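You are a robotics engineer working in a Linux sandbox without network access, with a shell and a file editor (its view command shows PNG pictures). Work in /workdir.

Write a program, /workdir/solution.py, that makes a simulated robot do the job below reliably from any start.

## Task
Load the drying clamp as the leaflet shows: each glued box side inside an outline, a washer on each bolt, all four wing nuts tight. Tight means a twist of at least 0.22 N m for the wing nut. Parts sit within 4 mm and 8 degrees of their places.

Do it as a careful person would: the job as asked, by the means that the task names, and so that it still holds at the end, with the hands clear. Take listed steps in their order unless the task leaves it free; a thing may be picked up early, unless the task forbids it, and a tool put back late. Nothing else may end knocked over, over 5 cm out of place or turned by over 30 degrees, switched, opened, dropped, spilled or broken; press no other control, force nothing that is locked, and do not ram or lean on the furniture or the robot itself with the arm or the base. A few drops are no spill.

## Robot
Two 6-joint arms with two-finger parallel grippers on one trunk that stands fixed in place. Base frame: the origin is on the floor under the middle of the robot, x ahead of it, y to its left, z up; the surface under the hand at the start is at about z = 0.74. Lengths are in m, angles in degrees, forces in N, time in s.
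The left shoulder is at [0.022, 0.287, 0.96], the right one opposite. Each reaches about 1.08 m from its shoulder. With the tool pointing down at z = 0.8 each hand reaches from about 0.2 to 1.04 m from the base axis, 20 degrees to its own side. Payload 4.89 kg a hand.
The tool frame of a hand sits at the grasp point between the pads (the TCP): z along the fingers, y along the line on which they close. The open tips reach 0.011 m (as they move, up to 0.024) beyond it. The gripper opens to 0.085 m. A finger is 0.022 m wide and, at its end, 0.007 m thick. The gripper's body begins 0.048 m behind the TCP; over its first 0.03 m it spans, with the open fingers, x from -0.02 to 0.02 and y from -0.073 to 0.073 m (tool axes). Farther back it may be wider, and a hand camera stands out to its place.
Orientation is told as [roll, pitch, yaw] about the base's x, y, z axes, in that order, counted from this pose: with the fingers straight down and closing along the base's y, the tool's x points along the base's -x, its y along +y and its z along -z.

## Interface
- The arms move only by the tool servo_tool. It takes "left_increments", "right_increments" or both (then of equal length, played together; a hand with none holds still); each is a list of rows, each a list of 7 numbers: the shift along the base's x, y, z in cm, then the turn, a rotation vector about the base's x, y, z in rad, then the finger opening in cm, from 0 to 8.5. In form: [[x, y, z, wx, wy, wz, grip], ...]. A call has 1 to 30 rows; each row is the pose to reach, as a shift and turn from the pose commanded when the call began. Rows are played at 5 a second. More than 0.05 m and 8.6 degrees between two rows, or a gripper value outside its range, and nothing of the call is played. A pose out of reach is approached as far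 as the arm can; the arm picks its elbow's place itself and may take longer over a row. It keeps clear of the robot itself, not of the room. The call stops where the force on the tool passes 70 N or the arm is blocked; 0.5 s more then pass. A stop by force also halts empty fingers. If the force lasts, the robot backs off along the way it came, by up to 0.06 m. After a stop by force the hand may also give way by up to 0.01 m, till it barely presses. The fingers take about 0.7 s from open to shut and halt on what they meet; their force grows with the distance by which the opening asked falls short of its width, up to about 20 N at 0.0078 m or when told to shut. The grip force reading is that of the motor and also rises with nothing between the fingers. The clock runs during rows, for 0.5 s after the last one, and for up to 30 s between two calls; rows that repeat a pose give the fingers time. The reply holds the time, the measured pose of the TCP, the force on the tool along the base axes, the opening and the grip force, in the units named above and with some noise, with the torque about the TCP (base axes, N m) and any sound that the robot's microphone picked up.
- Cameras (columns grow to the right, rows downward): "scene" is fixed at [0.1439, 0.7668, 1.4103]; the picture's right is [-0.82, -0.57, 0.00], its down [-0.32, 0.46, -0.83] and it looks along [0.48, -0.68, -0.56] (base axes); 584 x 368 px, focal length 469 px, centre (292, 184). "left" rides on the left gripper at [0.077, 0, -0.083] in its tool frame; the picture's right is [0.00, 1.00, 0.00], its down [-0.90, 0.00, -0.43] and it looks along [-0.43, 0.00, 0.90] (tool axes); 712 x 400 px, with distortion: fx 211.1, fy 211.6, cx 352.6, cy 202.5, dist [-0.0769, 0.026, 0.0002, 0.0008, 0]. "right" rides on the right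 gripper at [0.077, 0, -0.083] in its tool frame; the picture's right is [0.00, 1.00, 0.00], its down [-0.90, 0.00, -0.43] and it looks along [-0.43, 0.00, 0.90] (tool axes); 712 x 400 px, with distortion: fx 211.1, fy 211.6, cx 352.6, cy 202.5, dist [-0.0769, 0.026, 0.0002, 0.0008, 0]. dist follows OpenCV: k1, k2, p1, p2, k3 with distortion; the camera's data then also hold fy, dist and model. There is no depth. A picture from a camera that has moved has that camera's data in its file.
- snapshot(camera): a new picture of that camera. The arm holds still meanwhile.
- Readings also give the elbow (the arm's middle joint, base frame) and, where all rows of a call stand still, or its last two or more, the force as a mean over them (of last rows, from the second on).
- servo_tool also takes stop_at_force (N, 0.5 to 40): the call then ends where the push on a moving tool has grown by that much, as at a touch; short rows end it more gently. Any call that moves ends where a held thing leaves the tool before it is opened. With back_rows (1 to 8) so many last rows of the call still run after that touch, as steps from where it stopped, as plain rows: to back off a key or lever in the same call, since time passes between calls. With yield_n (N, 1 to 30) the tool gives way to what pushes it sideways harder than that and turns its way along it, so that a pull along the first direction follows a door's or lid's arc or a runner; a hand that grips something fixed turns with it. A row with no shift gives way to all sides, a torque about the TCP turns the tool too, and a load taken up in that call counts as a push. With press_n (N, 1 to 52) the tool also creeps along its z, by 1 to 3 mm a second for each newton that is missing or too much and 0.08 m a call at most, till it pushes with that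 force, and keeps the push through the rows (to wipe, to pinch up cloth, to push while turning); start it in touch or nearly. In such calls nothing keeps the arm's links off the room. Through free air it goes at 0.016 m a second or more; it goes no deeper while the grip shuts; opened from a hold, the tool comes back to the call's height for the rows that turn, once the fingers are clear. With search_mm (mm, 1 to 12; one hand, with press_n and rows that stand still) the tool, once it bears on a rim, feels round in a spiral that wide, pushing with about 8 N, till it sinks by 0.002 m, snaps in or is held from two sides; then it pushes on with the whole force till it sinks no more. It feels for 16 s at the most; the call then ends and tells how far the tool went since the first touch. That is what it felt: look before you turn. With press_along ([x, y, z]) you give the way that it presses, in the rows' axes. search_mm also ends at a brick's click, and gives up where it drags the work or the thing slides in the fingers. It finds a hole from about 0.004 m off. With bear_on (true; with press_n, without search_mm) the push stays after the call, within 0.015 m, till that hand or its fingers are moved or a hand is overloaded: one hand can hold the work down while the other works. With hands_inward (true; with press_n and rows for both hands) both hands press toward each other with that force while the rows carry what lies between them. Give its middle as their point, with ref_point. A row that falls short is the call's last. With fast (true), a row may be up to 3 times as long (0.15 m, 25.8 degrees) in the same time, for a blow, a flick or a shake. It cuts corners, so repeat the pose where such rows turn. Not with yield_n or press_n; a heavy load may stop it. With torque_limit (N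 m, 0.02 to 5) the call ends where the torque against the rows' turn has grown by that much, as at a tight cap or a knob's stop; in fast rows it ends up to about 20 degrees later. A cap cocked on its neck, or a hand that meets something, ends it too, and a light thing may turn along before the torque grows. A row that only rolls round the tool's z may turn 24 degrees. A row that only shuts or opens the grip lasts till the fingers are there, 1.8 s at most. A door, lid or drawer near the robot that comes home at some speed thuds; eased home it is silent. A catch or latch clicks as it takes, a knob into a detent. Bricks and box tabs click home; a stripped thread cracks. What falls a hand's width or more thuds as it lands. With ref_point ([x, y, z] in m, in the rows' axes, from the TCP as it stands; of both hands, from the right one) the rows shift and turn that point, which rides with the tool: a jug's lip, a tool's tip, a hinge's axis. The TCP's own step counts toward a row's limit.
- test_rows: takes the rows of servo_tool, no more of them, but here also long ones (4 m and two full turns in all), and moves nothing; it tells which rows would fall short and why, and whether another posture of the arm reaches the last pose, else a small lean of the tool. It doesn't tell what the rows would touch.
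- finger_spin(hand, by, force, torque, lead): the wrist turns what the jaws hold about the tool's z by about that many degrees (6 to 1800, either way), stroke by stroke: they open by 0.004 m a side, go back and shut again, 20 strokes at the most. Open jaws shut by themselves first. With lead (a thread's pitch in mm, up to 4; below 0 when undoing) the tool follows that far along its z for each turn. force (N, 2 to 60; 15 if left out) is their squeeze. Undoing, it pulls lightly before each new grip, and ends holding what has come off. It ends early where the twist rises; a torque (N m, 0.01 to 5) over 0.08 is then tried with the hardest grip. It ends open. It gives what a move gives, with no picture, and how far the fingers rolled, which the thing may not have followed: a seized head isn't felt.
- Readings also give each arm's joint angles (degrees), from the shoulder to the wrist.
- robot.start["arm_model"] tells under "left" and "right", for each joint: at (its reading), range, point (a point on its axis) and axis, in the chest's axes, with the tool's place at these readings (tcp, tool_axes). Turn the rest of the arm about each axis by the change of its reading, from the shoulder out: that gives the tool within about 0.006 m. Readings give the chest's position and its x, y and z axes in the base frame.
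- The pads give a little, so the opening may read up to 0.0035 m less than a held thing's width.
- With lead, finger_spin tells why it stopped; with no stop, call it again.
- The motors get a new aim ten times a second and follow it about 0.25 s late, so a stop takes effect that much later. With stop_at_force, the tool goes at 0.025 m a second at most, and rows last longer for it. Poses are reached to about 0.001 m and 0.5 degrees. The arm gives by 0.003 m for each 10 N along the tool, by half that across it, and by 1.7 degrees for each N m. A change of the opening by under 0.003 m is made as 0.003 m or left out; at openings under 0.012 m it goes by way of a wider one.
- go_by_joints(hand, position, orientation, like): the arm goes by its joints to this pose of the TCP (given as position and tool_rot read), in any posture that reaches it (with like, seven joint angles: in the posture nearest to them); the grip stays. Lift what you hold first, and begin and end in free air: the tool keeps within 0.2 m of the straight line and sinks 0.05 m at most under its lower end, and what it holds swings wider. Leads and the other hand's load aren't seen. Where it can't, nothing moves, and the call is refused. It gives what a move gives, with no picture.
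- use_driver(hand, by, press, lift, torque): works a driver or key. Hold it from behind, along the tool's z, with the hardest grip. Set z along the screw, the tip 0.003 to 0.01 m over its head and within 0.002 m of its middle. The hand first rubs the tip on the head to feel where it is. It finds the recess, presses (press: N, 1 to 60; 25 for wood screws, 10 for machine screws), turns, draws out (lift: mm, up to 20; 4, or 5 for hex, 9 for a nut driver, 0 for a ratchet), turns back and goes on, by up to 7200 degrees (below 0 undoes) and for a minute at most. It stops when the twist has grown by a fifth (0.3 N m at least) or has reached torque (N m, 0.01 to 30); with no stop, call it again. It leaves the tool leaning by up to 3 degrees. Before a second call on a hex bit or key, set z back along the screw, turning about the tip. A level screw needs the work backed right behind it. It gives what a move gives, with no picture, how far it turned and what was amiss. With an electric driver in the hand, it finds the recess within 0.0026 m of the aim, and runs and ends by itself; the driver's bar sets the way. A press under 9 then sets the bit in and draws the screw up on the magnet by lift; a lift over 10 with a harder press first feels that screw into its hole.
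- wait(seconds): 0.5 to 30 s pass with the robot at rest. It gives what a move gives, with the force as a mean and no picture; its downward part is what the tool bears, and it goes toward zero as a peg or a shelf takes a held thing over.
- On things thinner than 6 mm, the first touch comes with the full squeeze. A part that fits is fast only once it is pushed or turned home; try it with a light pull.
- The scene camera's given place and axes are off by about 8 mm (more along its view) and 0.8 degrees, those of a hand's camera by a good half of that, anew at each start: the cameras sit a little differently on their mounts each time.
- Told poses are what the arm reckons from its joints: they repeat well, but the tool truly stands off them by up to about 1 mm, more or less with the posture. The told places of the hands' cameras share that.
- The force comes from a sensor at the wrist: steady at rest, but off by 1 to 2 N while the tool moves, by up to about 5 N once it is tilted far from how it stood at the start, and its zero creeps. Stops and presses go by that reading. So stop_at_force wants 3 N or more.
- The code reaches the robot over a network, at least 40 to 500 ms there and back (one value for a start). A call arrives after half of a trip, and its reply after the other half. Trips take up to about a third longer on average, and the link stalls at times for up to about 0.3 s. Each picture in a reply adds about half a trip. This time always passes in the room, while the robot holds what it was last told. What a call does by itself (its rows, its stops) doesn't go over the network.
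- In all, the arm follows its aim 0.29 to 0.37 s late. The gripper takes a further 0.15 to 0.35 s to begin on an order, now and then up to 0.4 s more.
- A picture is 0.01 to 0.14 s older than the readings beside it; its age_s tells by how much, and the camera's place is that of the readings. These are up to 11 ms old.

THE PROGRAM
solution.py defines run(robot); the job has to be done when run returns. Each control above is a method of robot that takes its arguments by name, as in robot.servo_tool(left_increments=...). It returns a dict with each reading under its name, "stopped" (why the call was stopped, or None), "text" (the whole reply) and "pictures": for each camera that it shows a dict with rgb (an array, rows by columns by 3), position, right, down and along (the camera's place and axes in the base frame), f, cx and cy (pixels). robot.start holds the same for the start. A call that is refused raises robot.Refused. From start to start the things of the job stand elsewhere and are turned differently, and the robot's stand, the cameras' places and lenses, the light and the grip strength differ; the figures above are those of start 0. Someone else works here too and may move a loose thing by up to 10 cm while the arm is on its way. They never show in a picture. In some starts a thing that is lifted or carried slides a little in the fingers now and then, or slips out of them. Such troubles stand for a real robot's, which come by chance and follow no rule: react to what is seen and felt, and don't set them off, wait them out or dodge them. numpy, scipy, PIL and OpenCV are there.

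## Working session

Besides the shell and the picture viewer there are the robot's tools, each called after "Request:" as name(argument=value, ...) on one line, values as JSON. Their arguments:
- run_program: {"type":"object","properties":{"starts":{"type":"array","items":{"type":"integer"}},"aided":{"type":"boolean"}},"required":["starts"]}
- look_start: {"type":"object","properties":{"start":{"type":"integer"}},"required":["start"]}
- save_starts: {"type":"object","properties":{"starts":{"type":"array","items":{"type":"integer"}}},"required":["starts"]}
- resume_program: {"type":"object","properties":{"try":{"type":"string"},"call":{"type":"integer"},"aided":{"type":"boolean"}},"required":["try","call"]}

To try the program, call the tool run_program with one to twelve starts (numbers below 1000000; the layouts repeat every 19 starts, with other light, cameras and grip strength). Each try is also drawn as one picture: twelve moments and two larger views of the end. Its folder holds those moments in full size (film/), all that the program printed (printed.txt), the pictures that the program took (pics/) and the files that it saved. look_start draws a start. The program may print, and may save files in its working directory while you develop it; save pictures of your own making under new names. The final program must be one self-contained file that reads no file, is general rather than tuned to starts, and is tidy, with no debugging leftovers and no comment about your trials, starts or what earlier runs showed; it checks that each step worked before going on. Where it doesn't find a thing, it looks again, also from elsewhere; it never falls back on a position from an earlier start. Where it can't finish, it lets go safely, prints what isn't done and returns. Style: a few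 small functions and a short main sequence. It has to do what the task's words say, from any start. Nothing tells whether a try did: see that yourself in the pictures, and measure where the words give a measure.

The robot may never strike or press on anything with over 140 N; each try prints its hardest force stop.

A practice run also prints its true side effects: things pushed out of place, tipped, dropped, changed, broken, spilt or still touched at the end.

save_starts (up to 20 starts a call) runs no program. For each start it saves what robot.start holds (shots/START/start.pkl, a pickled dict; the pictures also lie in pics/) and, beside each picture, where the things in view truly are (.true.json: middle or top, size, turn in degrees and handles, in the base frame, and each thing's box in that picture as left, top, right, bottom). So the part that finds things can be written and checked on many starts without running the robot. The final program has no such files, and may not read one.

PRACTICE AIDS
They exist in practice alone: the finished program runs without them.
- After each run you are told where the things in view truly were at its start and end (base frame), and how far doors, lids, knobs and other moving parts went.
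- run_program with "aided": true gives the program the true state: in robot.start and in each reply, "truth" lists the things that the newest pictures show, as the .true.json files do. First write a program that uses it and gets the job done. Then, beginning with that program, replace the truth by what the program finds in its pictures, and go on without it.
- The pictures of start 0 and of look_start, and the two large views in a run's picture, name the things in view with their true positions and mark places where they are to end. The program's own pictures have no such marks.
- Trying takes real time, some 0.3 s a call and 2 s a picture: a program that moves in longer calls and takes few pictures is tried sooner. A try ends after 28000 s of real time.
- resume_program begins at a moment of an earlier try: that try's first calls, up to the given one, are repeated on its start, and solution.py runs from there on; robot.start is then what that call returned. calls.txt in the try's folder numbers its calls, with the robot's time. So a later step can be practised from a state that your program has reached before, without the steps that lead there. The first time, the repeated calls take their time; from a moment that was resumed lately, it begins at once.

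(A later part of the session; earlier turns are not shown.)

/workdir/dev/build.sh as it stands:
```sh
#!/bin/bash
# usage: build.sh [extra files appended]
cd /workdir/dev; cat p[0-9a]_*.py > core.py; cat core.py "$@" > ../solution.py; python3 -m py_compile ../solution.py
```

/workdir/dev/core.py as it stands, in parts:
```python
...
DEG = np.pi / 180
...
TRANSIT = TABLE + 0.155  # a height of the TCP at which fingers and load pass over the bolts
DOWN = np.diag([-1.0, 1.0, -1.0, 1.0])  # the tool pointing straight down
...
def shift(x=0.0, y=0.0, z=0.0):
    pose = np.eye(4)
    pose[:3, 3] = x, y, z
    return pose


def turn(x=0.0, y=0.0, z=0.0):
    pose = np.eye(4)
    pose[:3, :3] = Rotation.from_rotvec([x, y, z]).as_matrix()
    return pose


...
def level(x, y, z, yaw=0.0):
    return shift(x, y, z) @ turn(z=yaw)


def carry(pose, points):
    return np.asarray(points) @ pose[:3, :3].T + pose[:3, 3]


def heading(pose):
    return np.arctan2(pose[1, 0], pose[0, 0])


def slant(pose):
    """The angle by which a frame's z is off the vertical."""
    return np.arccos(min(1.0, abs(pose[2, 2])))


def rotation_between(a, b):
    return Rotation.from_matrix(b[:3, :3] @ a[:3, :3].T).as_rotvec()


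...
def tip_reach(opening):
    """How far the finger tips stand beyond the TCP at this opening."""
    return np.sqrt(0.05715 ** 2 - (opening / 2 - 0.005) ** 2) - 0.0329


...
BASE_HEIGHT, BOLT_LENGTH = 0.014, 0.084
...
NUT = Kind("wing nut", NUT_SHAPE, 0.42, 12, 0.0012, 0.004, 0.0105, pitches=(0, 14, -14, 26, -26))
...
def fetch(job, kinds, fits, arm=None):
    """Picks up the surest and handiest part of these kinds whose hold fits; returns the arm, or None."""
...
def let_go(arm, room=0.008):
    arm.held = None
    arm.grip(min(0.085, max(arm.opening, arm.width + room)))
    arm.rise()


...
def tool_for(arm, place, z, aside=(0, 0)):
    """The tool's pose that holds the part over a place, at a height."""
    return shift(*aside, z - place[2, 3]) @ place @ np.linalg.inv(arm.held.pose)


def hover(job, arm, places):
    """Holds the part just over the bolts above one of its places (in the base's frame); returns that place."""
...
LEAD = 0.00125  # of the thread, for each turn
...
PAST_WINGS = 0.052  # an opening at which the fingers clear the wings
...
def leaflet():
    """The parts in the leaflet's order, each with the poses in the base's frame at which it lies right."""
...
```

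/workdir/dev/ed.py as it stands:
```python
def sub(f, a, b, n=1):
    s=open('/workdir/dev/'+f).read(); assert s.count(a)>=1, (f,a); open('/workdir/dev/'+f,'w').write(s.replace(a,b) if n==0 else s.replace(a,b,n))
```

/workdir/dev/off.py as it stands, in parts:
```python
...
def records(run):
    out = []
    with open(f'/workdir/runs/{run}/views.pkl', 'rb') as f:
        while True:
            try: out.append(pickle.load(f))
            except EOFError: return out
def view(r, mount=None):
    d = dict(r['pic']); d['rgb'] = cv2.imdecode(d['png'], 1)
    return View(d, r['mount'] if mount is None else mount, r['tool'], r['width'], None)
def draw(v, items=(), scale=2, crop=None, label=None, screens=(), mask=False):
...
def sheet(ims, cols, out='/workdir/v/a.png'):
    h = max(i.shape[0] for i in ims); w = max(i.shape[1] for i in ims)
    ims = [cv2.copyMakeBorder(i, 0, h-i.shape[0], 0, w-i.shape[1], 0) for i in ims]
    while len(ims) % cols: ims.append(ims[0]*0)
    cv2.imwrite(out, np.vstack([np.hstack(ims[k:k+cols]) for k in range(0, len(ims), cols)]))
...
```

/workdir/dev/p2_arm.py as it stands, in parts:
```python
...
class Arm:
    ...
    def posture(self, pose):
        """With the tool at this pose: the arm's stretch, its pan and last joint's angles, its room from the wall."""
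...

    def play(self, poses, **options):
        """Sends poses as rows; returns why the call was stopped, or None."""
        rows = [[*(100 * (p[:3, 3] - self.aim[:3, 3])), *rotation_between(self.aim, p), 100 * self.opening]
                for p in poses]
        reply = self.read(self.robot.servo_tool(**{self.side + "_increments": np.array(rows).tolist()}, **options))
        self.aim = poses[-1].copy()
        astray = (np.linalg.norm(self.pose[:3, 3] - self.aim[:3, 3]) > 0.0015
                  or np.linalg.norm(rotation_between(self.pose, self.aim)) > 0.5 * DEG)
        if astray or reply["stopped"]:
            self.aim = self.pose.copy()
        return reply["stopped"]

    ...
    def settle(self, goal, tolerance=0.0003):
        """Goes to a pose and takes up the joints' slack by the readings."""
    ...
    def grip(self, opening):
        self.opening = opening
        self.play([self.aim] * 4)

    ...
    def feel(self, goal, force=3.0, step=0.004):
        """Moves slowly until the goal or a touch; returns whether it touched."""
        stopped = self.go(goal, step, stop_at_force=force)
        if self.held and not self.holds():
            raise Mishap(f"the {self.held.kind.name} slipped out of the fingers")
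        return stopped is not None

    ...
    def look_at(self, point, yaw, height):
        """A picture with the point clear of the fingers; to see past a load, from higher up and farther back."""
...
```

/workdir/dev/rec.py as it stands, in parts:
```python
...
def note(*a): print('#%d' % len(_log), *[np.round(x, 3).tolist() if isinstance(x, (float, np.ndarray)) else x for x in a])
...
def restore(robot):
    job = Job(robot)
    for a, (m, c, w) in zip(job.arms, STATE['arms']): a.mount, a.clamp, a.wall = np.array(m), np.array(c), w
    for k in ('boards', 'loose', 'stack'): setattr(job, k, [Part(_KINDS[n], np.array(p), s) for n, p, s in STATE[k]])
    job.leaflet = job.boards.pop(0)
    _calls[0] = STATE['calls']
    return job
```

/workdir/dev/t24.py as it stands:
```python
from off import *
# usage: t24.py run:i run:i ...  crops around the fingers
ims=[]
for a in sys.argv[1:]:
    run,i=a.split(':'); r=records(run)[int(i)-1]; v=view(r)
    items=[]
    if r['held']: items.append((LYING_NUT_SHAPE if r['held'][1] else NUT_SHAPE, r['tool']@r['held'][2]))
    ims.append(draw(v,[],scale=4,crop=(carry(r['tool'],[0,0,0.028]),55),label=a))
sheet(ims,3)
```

Request:
run_program(starts=[19,24,27], aided=true)

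```text
start 19: the program ran to its end; ended at 156 s after 71 calls; force stops 0; side effects: none; picture: runs/016_start19/film.png
truly, at the start (base frame, m): drying clamp base middle [0.678, 0.011, 0.788], turned -180.0 degrees; glued box side middle [0.655, -0.161, 0.752], turned -10.0 degrees; glued box side middle [0.575, -0.361, 0.752], turned -157.0 degrees; white caul middle [0.797, 0.398, 0.754], turned 33.0 degrees; glued box side middle [0.651, -0.278, 0.752], turned -90.0 degrees; glued box side middle [0.556, -0.278, 0.752], turned -90.0 degrees; white caul middle [0.603, 0.34, 0.754], turned -90.0 degrees; glued box side middle [0.666, -0.385, 0.752], turned 88.0 degrees; glued box side middle [0.499, -0.437, 0.749], turned 2.0 degrees; white caul middle [0.771, -0.22, 0.754], turned -90.0 degrees; beech batten middle [0.763, 0.22, 0.755], turned -90.0 degrees; beech batten middle [0.763, 0.164, 0.755], turned -90.0 degrees; washer middle [0.748, -0.34, 0.755], turned -90.0 degrees; washer middle [0.748, -0.392, 0.755], turned -90.0 degrees; washer middle [0.803, -0.34, 0.755], turned -90.0 degrees; washer middle [0.803, -0.392, 0.755], turned -90.0 degrees
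truly, at the end (base frame, m): drying clamp base middle [0.678, 0.011, 0.788], turned -180.0 degrees; glued box side middle [0.655, -0.161, 0.752], turned -10.0 degrees; glued box side middle [0.575, -0.361, 0.752], turned -157.0 degrees; white caul middle [0.797, 0.398, 0.754], turned 33.0 degrees; glued box side middle [0.651, -0.278, 0.752], turned -90.0 degrees; glued box side middle [0.556, -0.278, 0.752], turned -90.0 degrees; white caul middle [0.603, 0.34, 0.754], turned -90.0 degrees; glued box side middle [0.666, -0.385, 0.752], turned 88.0 degrees; glued box side middle [0.499, -0.437, 0.749], turned 2.0 degrees; white caul middle [0.771, -0.22, 0.754], turned -90.0 degrees; beech batten middle [0.763, 0.22, 0.755], turned -90.0 degrees; beech batten middle [0.763, 0.164, 0.755], turned -90.0 degrees; washer middle [0.748, -0.34, 0.755], turned -90.0 degrees; washer middle [0.748, -0.392, 0.755], turned -90.0 degrees; washer middle [0.803, -0.34, 0.755], turned -90.0 degrees; washer middle [0.803, -0.392, 0.755], turned -90.0 degrees
#5 calibrated left [5.8, -4.4, 2.6, -0.4, -0.2, -0.4] [0.677, 0.013, 0.753] 0.284 4
#10 found caul [0.602, 0.342, 0.746] 90 0 0.801 False
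#10 found caul [0.796, 0.4, 0.746] 33 0 0.792 False
#10 found batten [0.762, 0.221, 0.745] 90 1 0.828 False
#10 found batten [0.762, 0.165, 0.745] 90 1 0.748 False
#10 found wing nut [0.649, 0.183, 0.745] -6 1 0.6 True
#10 found wing nut [0.644, 0.125, 0.739] 111 1 0.593 False
#10 found wing nut [0.521, 0.299, 0.741] 92 1 0.553 True
#10 found wing nut [0.577, 0.218, 0.746] 116 2 0.533 True
--- saved at call 27 stack 0
#10 plan left wing nut [0.644, 0.125, 0.739] [5.1] 0
#11 confirm wing nut 0.579 0.579 1.0 [0.7, -0.1, 1.0, 0.1, -1.3, 0.7] 0.74
#12 confirm wing nut 0.582 0.591 1.0 [-0.1, 0.1, 0.6, -0.8, -0.7, 0.3] 0.74
#12 picked wing nut short -0.301 width 4.0 [0.0, -0.1, 0.5]
#13 hold wing nut [0.5, 0.5, 0.5, 0.49] 0.4 [1.0, 2.3, -0.7, 1.6, 0.7, 0.1] 4.0
#13 clamp 0.506 0.644 [-0.2, 0.2] -0.0
truth []
#13 touch [0.0, 0.0] [0.344, 0.135, -1.072] [-0.1, 0.1, 0.7]
   [call 57 stopped: stopped in row 2 (left hand): it sank and bears again, or is held from two sides; the commanded pose is now the measured one]
#13   searched [0.263, -2.903, -3.674] [0.3, -0.5, 0.8] 135.4 ["left joints allow a turn about the tool's z of: [330.0, -10.0]", 'the left tool went since the first touch: [0.0, -0.0031, -0.0025]', 'stopped in row 2 (left hand): it sank and bears again, or is held from two sides; the commanded pose is now the measured one']
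#13   up True [0.263, -2.903, -3.674] [0.3, -0.5, -0.3]
#13 turned [-0.936, -2.607, -3.851] [-0.6, -0.4, 4.7] [0.23, -0.02, 0.0]
#13 turned [-1.723, -1.682, -4.005] [4.0, 0.7, 1.4] [0.07, -0.09, 0.02]
#13 turned [-1.716, -0.485, -4.169] [5.3, -2.2, 2.3] [-0.07, -0.17, 0.01]
#13 turned [-1.093, 0.402, -4.259] [4.8, -3.1, 2.7] [-0.1, -0.05, 0.02]
#13 turned [0.071, 0.736, -4.365] [3.2, -6.1, 2.6] [-0.06, -0.06, 0.03]
#13 turned [1.305, 0.572, -4.477] [0.2, -7.2, 3.7] [0.07, 0.02, 0.0]
#13 turned [2.01, -0.815, -4.915] [-0.6, -5.0, 4.0] [0.05, -0.03, 0.04]
#13 turned [1.757, -1.942, -5.163] [-1.1, -2.2, 4.3] [-0.05, 0.09, 0.01]
#13 pull True [1.694, -1.877, -5.166] [0.5, -0.7, 0.1] 0.004
truth []

start 24: the program ran to its end; ended at 150 s after 71 calls; force stops 0; side effects: none; picture: runs/016_start24/film.png
truly, at the start (base frame, m): drying clamp base middle [0.722, -0.009, 0.788], turned -88.0 degrees; glued box side middle [0.65, -0.163, 0.752], turned -12.0 degrees; glued box side middle [0.549, -0.161, 0.752], turned -177.0 degrees; white caul middle [0.804, 0.4, 0.754], turned -5.0 degrees; glued box side middle [0.645, -0.333, 0.752], turned -94.0 degrees; glued box side middle [0.448, -0.43, 0.746], turned -102.0 degrees; white caul middle [0.566, 0.344, 0.754], turned -14.0 degrees; glued box side middle [0.658, -0.417, 0.752], turned -119.0 degrees; glued box side middle [0.556, -0.431, 0.75], turned 166.0 degrees; white caul middle [0.771, -0.22, 0.754], turned -90.0 degrees; beech batten middle [0.763, 0.22, 0.755], turned -90.0 degrees; beech batten middle [0.763, 0.164, 0.755], turned -90.0 degrees; washer middle [0.748, -0.34, 0.755], turned -90.0 degrees; washer middle [0.748, -0.392, 0.755], turned -90.0 degrees; washer middle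 [0.803, -0.34, 0.755], turned -90.0 degrees; washer middle [0.803, -0.392, 0.755], turned -90.0 degrees
truly, at the end (base frame, m): drying clamp base middle [0.722, -0.009, 0.788], turned -88.0 degrees; glued box side middle [0.65, -0.163, 0.752], turned -12.0 degrees; glued box side middle [0.549, -0.161, 0.752], turned -177.0 degrees; white caul middle [0.804, 0.4, 0.754], turned -5.0 degrees; glued box side middle [0.645, -0.333, 0.752], turned -94.0 degrees; glued box side middle [0.448, -0.43, 0.746], turned -102.0 degrees; white caul middle [0.566, 0.344, 0.754], turned -14.0 degrees; glued box side middle [0.658, -0.417, 0.752], turned -119.0 degrees; glued box side middle [0.556, -0.431, 0.75], turned 166.0 degrees; white caul middle [0.771, -0.22, 0.754], turned -90.0 degrees; beech batten middle [0.763, 0.22, 0.755], turned -90.0 degrees; beech batten middle [0.763, 0.164, 0.755], turned -90.0 degrees; washer middle [0.748, -0.34, 0.755], turned -90.0 degrees; washer middle [0.748, -0.392, 0.755], turned -90.0 degrees; washer middle [0.803, -0.34, 0.755], turned -90.0 degrees; washer middle [0.803, -0.392, 0.755], turned -90.0 degrees
#5 calibrated left [1.6, -4.4, 2.7, -0.4, 0.3, -0.5] [0.723, -0.01, 0.753] 91.717 4
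#10 found caul [0.567, 0.344, 0.745] 166 0 0.788 False
#10 found caul [0.805, 0.4, 0.746] 175 0 0.743 False
#10 found batten [0.765, 0.163, 0.745] 90 1 0.801 False
#10 found batten [0.765, 0.219, 0.746] 90 1 0.755 False
#10 found wing nut [0.531, 0.219, 0.745] -86 3 0.6 True
#10 found wing nut [0.641, 0.123, 0.738] 157 26 0.564 True
#10 found wing nut [0.584, 0.206, 0.745] -102 2 0.509 True
#10 found wing nut [0.562, 0.164, 0.745] 89 1 0.504 False
--- saved at call 27 stack 0
#10 plan left wing nut [0.562, 0.164, 0.745] [11.1] 0
#11 confirm wing nut 0.49 0.49 1.0 [0.1, 0.5, 0.3, -0.3, -0.5, 1.5] 0.745
#12 confirm wing nut 0.47 0.455 1.0 [0.1, 0.1, 0.7, 0.1, -0.5, 0.3] 0.746
#12 picked wing nut short 0.472 width 4.0 [0.2, 0.1, -0.1]
#13 hold wing nut [0.41, 0.32, 0.32, 0.38] 0.367 [0.2, 1.2, 0.4, 1.2, 0.1, 0.1] 4.0
#13 clamp 0.488 0.625 [0.2, -0.4] 0.0
truth []
#13 touch [0.0, 0.0] [-0.082, 0.317, 1.246] [-0.2, -0.2, 0.3]
   [call 57 stopped: stopped in row 2 (left hand): it sank and bears again, or is held from two sides; the commanded pose is now the measured one]
#13   searched [-1.703, 0.227, -0.253] [1.3, -1.3, 0.5] 130.1 ["left joints allow a turn about the tool's z of: [330.0, -10.0]", 'the left tool went since the first touch: [-0.0018, 0.0, -0.0014]', 'stopped in row 2 (left hand): it sank and bears again, or is held from two sides; the commanded pose is now the measured one']
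#13   up True [-1.75, 0.269, 0.046] [0.4, -0.5, -0.4]
#13 turned [-1.567, 0.321, -0.449] [2.4, -0.3, 3.4] [0.16, -0.01, 0.04]
#13 turned [-1.35, 0.666, -0.345] [5.0, -1.1, 2.9] [0.02, -0.14, 0.05]
#13 turned [-1.261, 0.807, -0.525] [4.6, -0.9, 4.4] [-0.01, -0.22, 0.05]
#13 turned [-0.872, 0.311, -0.516] [6.7, -3.9, 3.9] [-0.09, -0.23, 0.05]
#13 turned [-0.844, 0.149, -0.591] [3.4, -5.0, 4.1] [-0.23, -0.16, 0.06]
#13 turned [-0.872, 0.258, -0.474] [1.2, -6.5, 2.7] [-0.22, -0.02, 0.05]
#13 turned [-1.117, 0.407, -0.569] [-1.6, -5.9, 2.9] [-0.12, 0.1, 0.04]
#13 turned [-0.955, 0.523, -0.879] [-4.4, -2.9, 3.3] [-0.05, 0.12, 0.05]
#13 pull True [-1.052, 0.553, -0.881] [-0.6, -2.7, -0.9] 0.004
truth []

start 27: the program ran to its end; ended at 209 s after 99 calls; force stops 0; side effects: none; picture: runs/016_start27/film.png
truly, at the start (base frame, m): drying clamp base middle [0.829, 0.003, 0.788], turned -89.0 degrees; glued box side middle [0.746, -0.151, 0.752], turned -136.0 degrees; glued box side middle [0.656, -0.19, 0.752], turned -90.0 degrees; white caul middle [0.896, 0.401, 0.754], turned 133.0 degrees; glued box side middle [0.751, -0.278, 0.752], turned -90.0 degrees; glued box side middle [0.649, -0.269, 0.752], turned -107.0 degrees; white caul middle [0.681, 0.376, 0.754], turned -12.0 degrees; glued box side middle [0.773, -0.364, 0.752], turned -176.0 degrees; glued box side middle [0.601, -0.391, 0.75], turned -66.0 degrees; white caul middle [0.871, -0.22, 0.754], turned -90.0 degrees; beech batten middle [0.861, 0.221, 0.755], turned -90.0 degrees; beech batten middle [0.83, 0.127, 0.749], turned -91.0 degrees; washer middle [0.848, -0.34, 0.755], turned -90.0 degrees; washer middle [0.848, -0.392, 0.755], turned -90.0 degrees; washer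 middle [0.903, -0.34, 0.755], turned -90.0 degrees; washer middle [0.903, -0.392, 0.755], turned -90.0 degrees
truly, at the end (base frame, m): drying clamp base middle [0.828, 0.003, 0.788], turned -89.0 degrees; glued box side middle [0.746, -0.151, 0.752], turned -136.0 degrees; glued box side middle [0.656, -0.19, 0.752], turned -90.0 degrees; white caul middle [0.896, 0.401, 0.754], turned 133.0 degrees; glued box side middle [0.751, -0.278, 0.752], turned -90.0 degrees; glued box side middle [0.649, -0.269, 0.752], turned -107.0 degrees; white caul middle [0.681, 0.376, 0.754], turned -12.0 degrees; glued box side middle [0.773, -0.364, 0.752], turned -176.0 degrees; glued box side middle [0.601, -0.391, 0.75], turned -66.0 degrees; white caul middle [0.871, -0.22, 0.754], turned -90.0 degrees; beech batten middle [0.861, 0.221, 0.755], turned -90.0 degrees; beech batten middle [0.83, 0.127, 0.749], turned -91.0 degrees; washer middle [0.848, -0.34, 0.755], turned -90.0 degrees; washer middle [0.848, -0.392, 0.755], turned -90.0 degrees; washer middle [0.903, -0.34, 0.755], turned -90.0 degrees; washer middle [0.903, -0.392, 0.755], turned -90.0 degrees
401, 0.747] 133 0 0.799 False
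#10 found batten [0.86, 0.221, 0.746] 90 1 0.826 False
#10 found batten [0.829, 0.126, 0.74] 89 0 0.76 False
#10 found wing nut [0.639, 0.12, 0.738] -148 27 0.693 True
#10 found wing nut [0.677, 0.233, 0.746] 145 1 0.62 True
#10 found wing nut [0.683, 0.169, 0.746] 163 1 0.613 True
#10 found wing nut [0.749, 0.205, 0.746] 94 2 0.588 True
--- saved at call 27 stack 0
#10 plan left wing nut [0.683, 0.169, 0.746] [10.8, 2.1, 1.7, 3.0] 0
#11 confirm wing nut 0.603 0.603 1.0 [-0.4, 1.2, 0.1, 8.2, 3.0, 0.0] 0.746
#12 confirm wing nut 0.514 0.494 1.0 [0.2, -0.6, -0.1, -3.1, -1.1, 0.9] 0.746
#12 picked wing nut short -0.032 width 38.9 [0.0, -0.6, 0.2]
#13 hold wing nut [0.74, 0.72, 0.69, 0.74] 0.947 [0.8, -1.1, 1.2, -4.4, -0.8, 0.3] 38.9
#13 stood 5.622 70.0 15.885 [1.2, 0.4, 1.9]
#15 stands True [0.568, 0.205, 0.741] [0.568, 0.203, 0.75] 0.532
#15 plan left wing nut [0.568, 0.205, 0.741] [4.6] 0
#16 confirm wing nut 0.631 0.631 1.0 [0.4, 0.3, 0.9, -0.3, 0.0, -0.4] 0.742
#17 confirm wing nut 0.591 0.558 1.0 [-0.2, 0.3, -0.3, -0.8, -0.3, 0.3] 0.742
#17 picked wing nut short -0.035 width 3.9 [0.3, -0.4, -0.7]
#18 hold wing nut [0.67, 0.68, 0.57, 0.69] 0.34 [-0.2, 0.3, 0.5, 1.2, -0.3, 0.1] 3.9
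#18 clamp 0.56 0.602 [0.2, -0.3] 0.1
truth []
#18 touch [0.0, 0.0] [0.737, 0.463, 0.903] [-0.9, -0.1, 0.2]
   [call 85 stopped: stopped in row 2 (left hand): it sank and bears again, or is held from two sides; the commanded pose is now the measured one]
#18   searched [2.789, -0.422, -0.796] [1.6, -0.8, 0.3] 189.4 ["left joints allow a turn about the tool's z of: [330.0, -10.0]", 'the left tool went since the first touch: [0.0019, -0.0012, -0.0017]', 'stopped in row 2 (left hand): it sank and bears again, or is held from two sides; the commanded pose is now the measured one']
#18   up True [2.789, -0.422, -0.596] [-0.9, 0.0, -1.2]
#18 turned [1.566, -1.218, -0.799] [-4.1, -0.7, 5.5] [0.08, 0.08, 0.05]
#18 turned [-0.107, -1.6, -0.998] [-5.8, -1.4, 3.6] [0.12, 0.09, 0.06]
#18 turned [-1.208, -0.443, -1.289] [-10.9, 1.1, 4.2] [0.08, 0.16, 0.08]
#18 turned [-1.499, 1.23, -1.682] [-10.2, 4.3, 4.3] [0.13, -0.01, 0.06]
#18 turned [-0.8, 2.44, -1.674] [-8.5, 7.2, 4.7] [0.14, 0.21, 0.05]
#18 turned [0.715, 3.338, -1.866] [-5.7, 5.9, 2.3] [0.32, 0.0, 0.05]
#18 turned [1.977, 2.35, -2.079] [-0.2, 6.1, 3.4] [0.2, -0.24, 0.06]
#18 turned [2.652, 1.1, -1.79] [0.7, 3.2, 4.1] [0.17, -0.25, 0.04]
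#18 pull True [2.592, 1.035, -1.79] [2.3, 0.7, -1.2] 0.004
truth []
```

```bash
cd /workdir/dev; python3 t24.py 016_start19:13 016_start24:13 016_start27:18 016_start19:14 016_start24:14 016_start27:19; grep -n "" ../runs/016_start19/calls.txt | sed -n '55,60p'
```

```text
55:55 125.4 s servo_tool
56:56 127.2 s servo_tool
57:57 135.4 s servo_tool
58:58 136.8 s servo_tool
59:59 138.4 s servo_tool
60:60 140.1 s servo_tool
```

View /workdir/v/a.png

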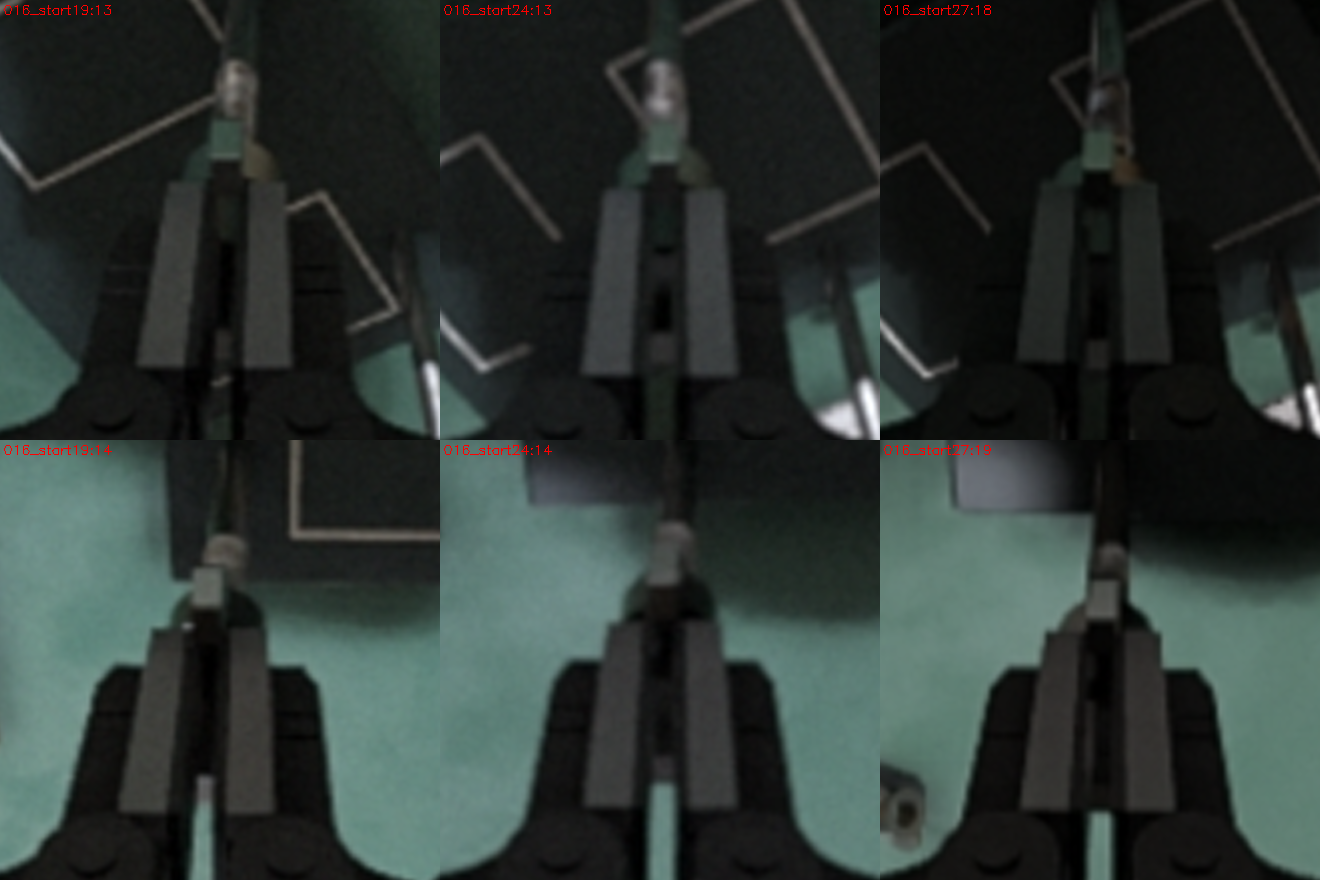

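```bash
cd /workdir/dev; python3 - <<'E'
from ed import sub
sub('p2_arm.py','''    def play(self, poses, **options):
        """Sends poses as rows; returns why the call was stopped, or None."""
        rows = [[*(100 * (p[:3, 3] - self.aim[:3, 3])), *rotation_between(self.aim, p), 100 * self.opening]
                for p in poses]
''','''    def play(self, poses, openings=None, **options):
        """Sends poses as rows; returns why the call was stopped, or None."""
        openings = openings or [self.opening] * len(poses)
        rows = [[*(100 * (pose[:3, 3] - self.aim[:3, 3])), *rotation_between(self.aim, pose), 100 * opening]
                for pose, opening in zip(poses, openings)]
''')
sub('p2_arm.py','''        self.aim = poses[-1].copy()
''','''        self.aim, self.opening = poses[-1].copy(), openings[-1]
''')
sub('p2_arm.py','''if astray or reply["stopped"]:''','''if astray or reply["stopped"] or "press_n" in options or "yield_n" in options:''')
E
cat > e5.py <<'E'

def run(robot):
    try: run2(robot)
    except (Failed, robot.Refused) as e: print('FAILED', e)

def run2(robot):
    job = restore(robot); arm = job.arms[0]
    seat = leaflet()[1][0]
    places = [seat @ turn(z=yaw * DEG) for yaw in range(0, 360, 30)]
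    fetch(job, [NUT], lambda arm, held: slant(held.pose) < DEG, arm)
    place = hover(job, arm, places)
    place = place @ turn(z=90 * DEG - arm.posture(arm.pose).roll)
    tips = arm.clamp[2, 3] + BOLT_LENGTH
    def rel(): return (arm.pose[:3, 3] - [*place[:2, 3], tips + NUT.tips + tip_reach(0.004)]) * 1e3
    def st(tag, *a): note(tag, *a, rel().round(1), round(arm.posture(arm.pose).roll / DEG, 1), round(slant(arm.pose) / DEG, 1), arm.width * 1e3, arm.force, arm.torque)
    arm.settle(tool_for(arm, place, tips + 0.006))
    arm.feel(tool_for(arm, place, tips - 0.004), step=0.002); st('touch')
    arm.play([arm.aim] * 2, press_n=5, search_mm=4); st('searched')
    st('pull', arm.feel(shift(z=0.006) @ arm.aim, 4, 0.002))
    z = arm.pose[2, 3]
    def stroke(**o):
        rows = [shift(z=-LEAD / 2 * k / 8) @ arm.aim @ turn(z=np.pi * k / 8) for k in range(1, 9)]
        return arm.play(rows, **o)
    st('yield stroke', stroke(yield_n=2))
    for k in range(16):
        z -= LEAD / 2
        goal = level(*place[:2, 3], z, heading(arm.pose @ DOWN)) @ DOWN
        goal = goal @ turn(z=-np.pi) if arm.posture(arm.pose).roll < 0 else goal
        n = 8 if arm.posture(arm.pose).roll < 0 else 1
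        back = [goal @ turn(z=np.pi * (n - j) / 8) for j in range(1, n + 1)]
        arm.play([arm.aim] + back + [goal, goal], [PAST_WINGS] * (n + 2) + [0.0]); st('regrip')
        o = dict(yield_n=2) if k in (1, 2) else dict(yield_n=1) if k == 3 else {}
        s = stroke(torque_limit=0.12, **o); st('stroke %s' % o)
        if s: break
    for rep in range(2):
        for k in range(25):
            arm.play([arm.aim @ turn(z=3 * DEG)] * 2); st('t')
            if arm.torque[2] > (0.36, 0.42)[rep]: break
        arm.grip(PAST_WINGS); st('open')
        arm.grip(0.0); st('shut')
    let_go(arm, 0.05)
    arm.opening = 0.085
    for yaw in (50, -50): arm.look_at(place[:3, 3], yaw * DEG, TRANSIT)
E
./build.sh rec.py ../runs/015_start24/state_640.py e5.py
```

```text
(no output)
```

Request:
resume_program(try="015_start24", call=640)

```text
start 24: the program ran to its end; ended at 1233 s after 50 calls; force stops 0; side effects: clamp nut3 is still touched; picture: runs/017_start24/film.png
truly, at the start (base frame, m): drying clamp base middle [0.722, -0.009, 0.788], turned -88.0 degrees; glued box side middle [0.65, -0.163, 0.752], turned -12.0 degrees; glued box side middle [0.549, -0.161, 0.752], turned -177.0 degrees; white caul middle [0.804, 0.4, 0.754], turned -5.0 degrees; glued box side middle [0.645, -0.333, 0.752], turned -94.0 degrees; glued box side middle [0.448, -0.43, 0.746], turned -102.0 degrees; white caul middle [0.566, 0.344, 0.754], turned -14.0 degrees; glued box side middle [0.658, -0.417, 0.752], turned -119.0 degrees; glued box side middle [0.556, -0.431, 0.75], turned 166.0 degrees; white caul middle [0.771, -0.22, 0.754], turned -90.0 degrees; beech batten middle [0.763, 0.22, 0.755], turned -90.0 degrees; beech batten middle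 [0.763, 0.164, 0.755], turned -90.0 degrees; washer middle [0.748, -0.34, 0.755], turned -90.0 degrees; washer middle [0.748, -0.392, 0.755], turned -90.0 degrees; washer middle [0.803, -0.34, 0.755], turned -90.0 degrees; washer middle [0.803, -0.392, 0.755], turned -90.0 degrees
truly, at the end (base frame, m): drying clamp base middle [0.723, -0.006, 0.788], turned -90.0 degrees; glued box side middle [0.723, -0.054, 0.76], turned -90.0 degrees; white caul middle [0.723, -0.007, 0.811], turned -90.0 degrees; glued box side middle [0.724, -0.054, 0.796], turned -90.0 degrees; white caul middle [0.723, -0.007, 0.792], turned -90.0 degrees; glued box side middle [0.723, -0.055, 0.778], turned -90.0 degrees; white caul middle [0.723, -0.006, 0.774], turned -90.0 degrees; beech batten middle [0.722, 0.042, 0.817], turned -90.0 degrees; beech batten middle [0.723, -0.055, 0.817], turned -90.0 degrees; washer middle [0.672, -0.054, 0.826], turned -91.0 degrees; washer middle [0.773, 0.041, 0.828], turned -90.0 degrees; washer middle [0.671, 0.041, 0.826], turned -90.0 degrees; washer middle [0.773, -0.055, 0.828], turned -108.0 degrees; wing nut middle [0.532, 0.219, 0.754], turned -86.0 degrees; wing nut middle [0.639, 0.124, 0.747], turned 157.0 degrees; wing nut middle [0.585, 0.205, 0.754], turned -102.0 degrees
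 0.746
#2 picked wing nut short 0.062 width 4.0 [0.2, -0.7, 0.6]
#3 hold wing nut [0.47, 0.48, 0.42, 0.47] 0.35 [0.4, 0.1, 0.1, 0.7, 0.4, -0.3] 4.0
#3 clamp 0.512 0.636 [0.4, -0.4] -0.0
#3 touch [0.0, -0.4, 0.8] 90.6 1.1 4.0 [-0.4, -0.4, 0.3] [0.07, 0.09, 0.03]
   [call 665 stopped: stopped in row 2 (left hand): it sank and bears again, or is held from two sides; the commanded pose is now the measured one]
#3 searched [-1.0, 0.5, -0.0] 90.1 1.0 4.0 [0.2, -0.6, 0.8] [0.07, 0.08, 0.05]
#3 pull True [-0.9, 0.5, 0.3] 90.1 1.0 4.0 [0.3, -1.0, 0.3] [0.14, 0.05, 0.02]
#3 yield stroke None [-1.1, 0.2, -0.5] -89.9 0.5 4.0 [0.0, -0.4, 0.6] [0.04, 0.08, 0.04]
#3 regrip [-0.8, 0.2, -0.7] 89.9 0.1 4.0 [-2.8, 1.0, 0.6] [0.06, 0.13, 0.02]
#3 stroke {} [-0.6, 0.3, -1.3] -89.6 0.4 4.0 [-2.5, 0.4, 0.7] [0.02, 0.1, 0.03]
#3 regrip [-0.3, 0.6, -0.8] 89.7 0.6 4.0 [-4.8, 2.0, 1.0] [0.06, 0.17, 0.02]
#3 stroke {'yield_n': 2} [-0.7, -0.2, -1.4] -90.2 0.7 4.0 [-1.0, -3.3, 0.5] [0.18, -0.01, 0.06]
#3 regrip [-0.6, 0.9, -1.6] 89.9 0.3 4.0 [-2.5, 1.1, 1.3] [0.03, 0.12, 0.01]
#3 stroke {'yield_n': 2} [-1.1, -0.5, -2.2] -90.3 0.4 4.0 [-0.7, -0.5, 0.5] [0.01, 0.13, 0.04]
#3 regrip [-0.1, 0.7, -2.3] 89.9 0.5 4.0 [-3.1, 1.3, 1.3] [0.04, 0.16, 0.03]
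#3 stroke {'yield_n': 1} [-0.7, -0.3, -2.8] -90.2 0.8 4.0 [-0.3, -0.5, 0.8] [0.17, 0.01, 0.05]
#3 regrip [-0.4, 1.0, -2.5] 89.8 0.4 4.0 [-2.7, 1.3, 0.7] [0.02, 0.06, 0.03]
#3 stroke {} [-1.0, -0.4, -3.1] -90.3 0.4 4.0 [-4.2, -2.9, 0.4] [0.08, 0.09, 0.05]
#3 regrip [-0.4, 0.7, -2.7] 89.7 0.4 4.0 [-2.4, 0.8, 0.6] [0.06, 0.08, 0.0]
#3 stroke {} [-1.0, -0.2, -3.4] -90.7 0.3 4.0 [-3.3, -1.9, 0.6] [0.02, 0.12, 0.04]
#3 regrip [-0.2, 1.1, -4.5] 89.7 0.6 4.0 [-4.5, 2.0, 0.7] [0.02, 0.08, 0.04]
#3 stroke {} [-0.7, -0.5, -5.1] -90.4 1.2 4.0 [-6.2, -3.8, 1.1] [0.18, 0.05, 0.05]
#3 regrip [-0.2, 1.9, -4.1] 89.6 0.5 4.0 [-5.4, 2.4, 1.6] [0.11, 0.21, 0.02]
#3 stroke {} [-1.0, -1.3, -5.0] -90.4 0.9 4.0 [-7.6, -6.0, 1.1] [-0.05, 0.19, 0.05]
#3 regrip [1.7, 3.2, -5.3] 89.3 0.4 4.5 [-4.5, 2.4, 1.0] [0.07, 0.13, -0.05]
#3 stroke {} [-0.4, -0.8, -6.1] -90.6 1.1 4.5 [-7.4, -9.4, 1.3] [-0.19, 0.26, 0.05]
#3 regrip [0.8, 4.4, -6.1] 89.1 0.8 4.0 [-6.6, 3.5, 1.9] [0.08, 0.2, 0.0]
#3 stroke {} [1.0, 1.6, -6.9] -90.5 1.4 4.0 [-5.0, -4.7, 0.4] [0.04, 0.1, 0.04]
#3 regrip [0.4, 2.3, -6.2] 89.5 0.5 4.0 [-5.3, 2.4, 1.0] [0.06, 0.11, -0.02]
#3 stroke {} [1.9, 5.0, -6.9] -90.4 1.2 4.0 [-1.4, 7.7, 1.4] [0.18, 0.11, 0.05]
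FAILED row 2 steps farther than a row can; nothing moved
```

```bash
cd /workdir/dev
cat > t24.py <<'E'
from off import *
ims=[]
for a in sys.argv[1:]:
    run,i=a.split(':'); R=records(run); r=R[int(i)-1]; v=view(r)
    ims.append(draw(v,[],scale=3,crop=(carry(r['tool'],[0,0,0.028]),55),label=a))
sheet(ims,4)
E
python3 t24.py 015_start24:74 015_start24:75 015_start24:76 015_start18:81 015_start27:135 015_start27:136 015_start27:137 015_start27:141; grep -E "^#(73|74|75|76) " ../runs/015_start24/printed.txt | grep -v rim | cut -c1-170;  grep -E "^#(133|134|135|136|137|138) " ../runs/015_start27/printed.txt | grep -v rim | cut -c1-170
```

```text
#73 confirm washer 0.829 0.829 1.0 [0.4, -0.3, -0.2, -0.0, -0.1, -0.0] 0.753
#74 confirm washer 0.747 0.679 1.0 [0.1, 0.1, 1.6, -0.2, -0.1, 0.0] 0.755
#74 picked washer short 0.061 width 24.0 [0.7, 0.0, 0.4]
#75 hold washer [0.49, 0.47, 0.29, 0.58] 0.859 [-0.3, -5.8, -3.8, -16.0, -0.1, 0.0] 23.7
#75 clamp 0.587 0.931 [0.2, -0.2] -0.2
#75 over [1.761, -0.386] [-0.5, 0.2, 1.8]
#75 put washer 4.787 [1.3, 0.3, -1.2] [0.02, -0.11, 0.01]
#76 lies washer 0.726 1.0 [-0.1, -0.0, -0.4, -0.0, 0.0, 0.0]
#76 plan right washer [0.747, -0.393, 0.754] [0.2] 0
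#133 lies washer 0.808 1.0 [1.4, 0.3, -0.2, -0.1, 0.0, 0.0]
#133 plan right washer [0.904, -0.392, 0.754] [0.1, 0.1] 0
#134 confirm washer 0.837 0.837 1.0 [-0.0, 0.0, -0.5, 0.1, 0.1, -0.0] 0.754
#135 confirm washer 0.714 0.629 1.0 [-0.3, -0.0, 0.3, -0.1, -0.1, 0.0] 0.754
#135 picked washer short -0.011 width 23.9 [0.9, 0.7, 0.7]
#136 hold washer [0.57, 0.54, 0.48, 0.62] 0.887 [0.6, -0.9, -0.7, -16.2, -0.0, 0.1] 23.9
#136 clamp 0.671 0.912 [0.3, -0.2] -0.1
#137 hold washer [0.6, 0.63, 0.62, 0.66] 0.833 [-1.1, 0.8, -1.1, 14.9, -0.1, -0.1] 23.9
#137 clamp 0.524 0.496 [0.1, -0.3] 0.2
#137 over [-1.387, 0.572] [0.6, 0.8, 0.3]
#137 put washer 0.999 [0.8, 0.6, 1.0] [-0.11, 0.12, 0.01]
#138 lies washer 0.675 1.0 [-0.9, -0.2, -0.0, -0.0, -0.0, -0.0]
#138 plan right washer [0.849, -0.392, 0.754] [6.1] 12
```

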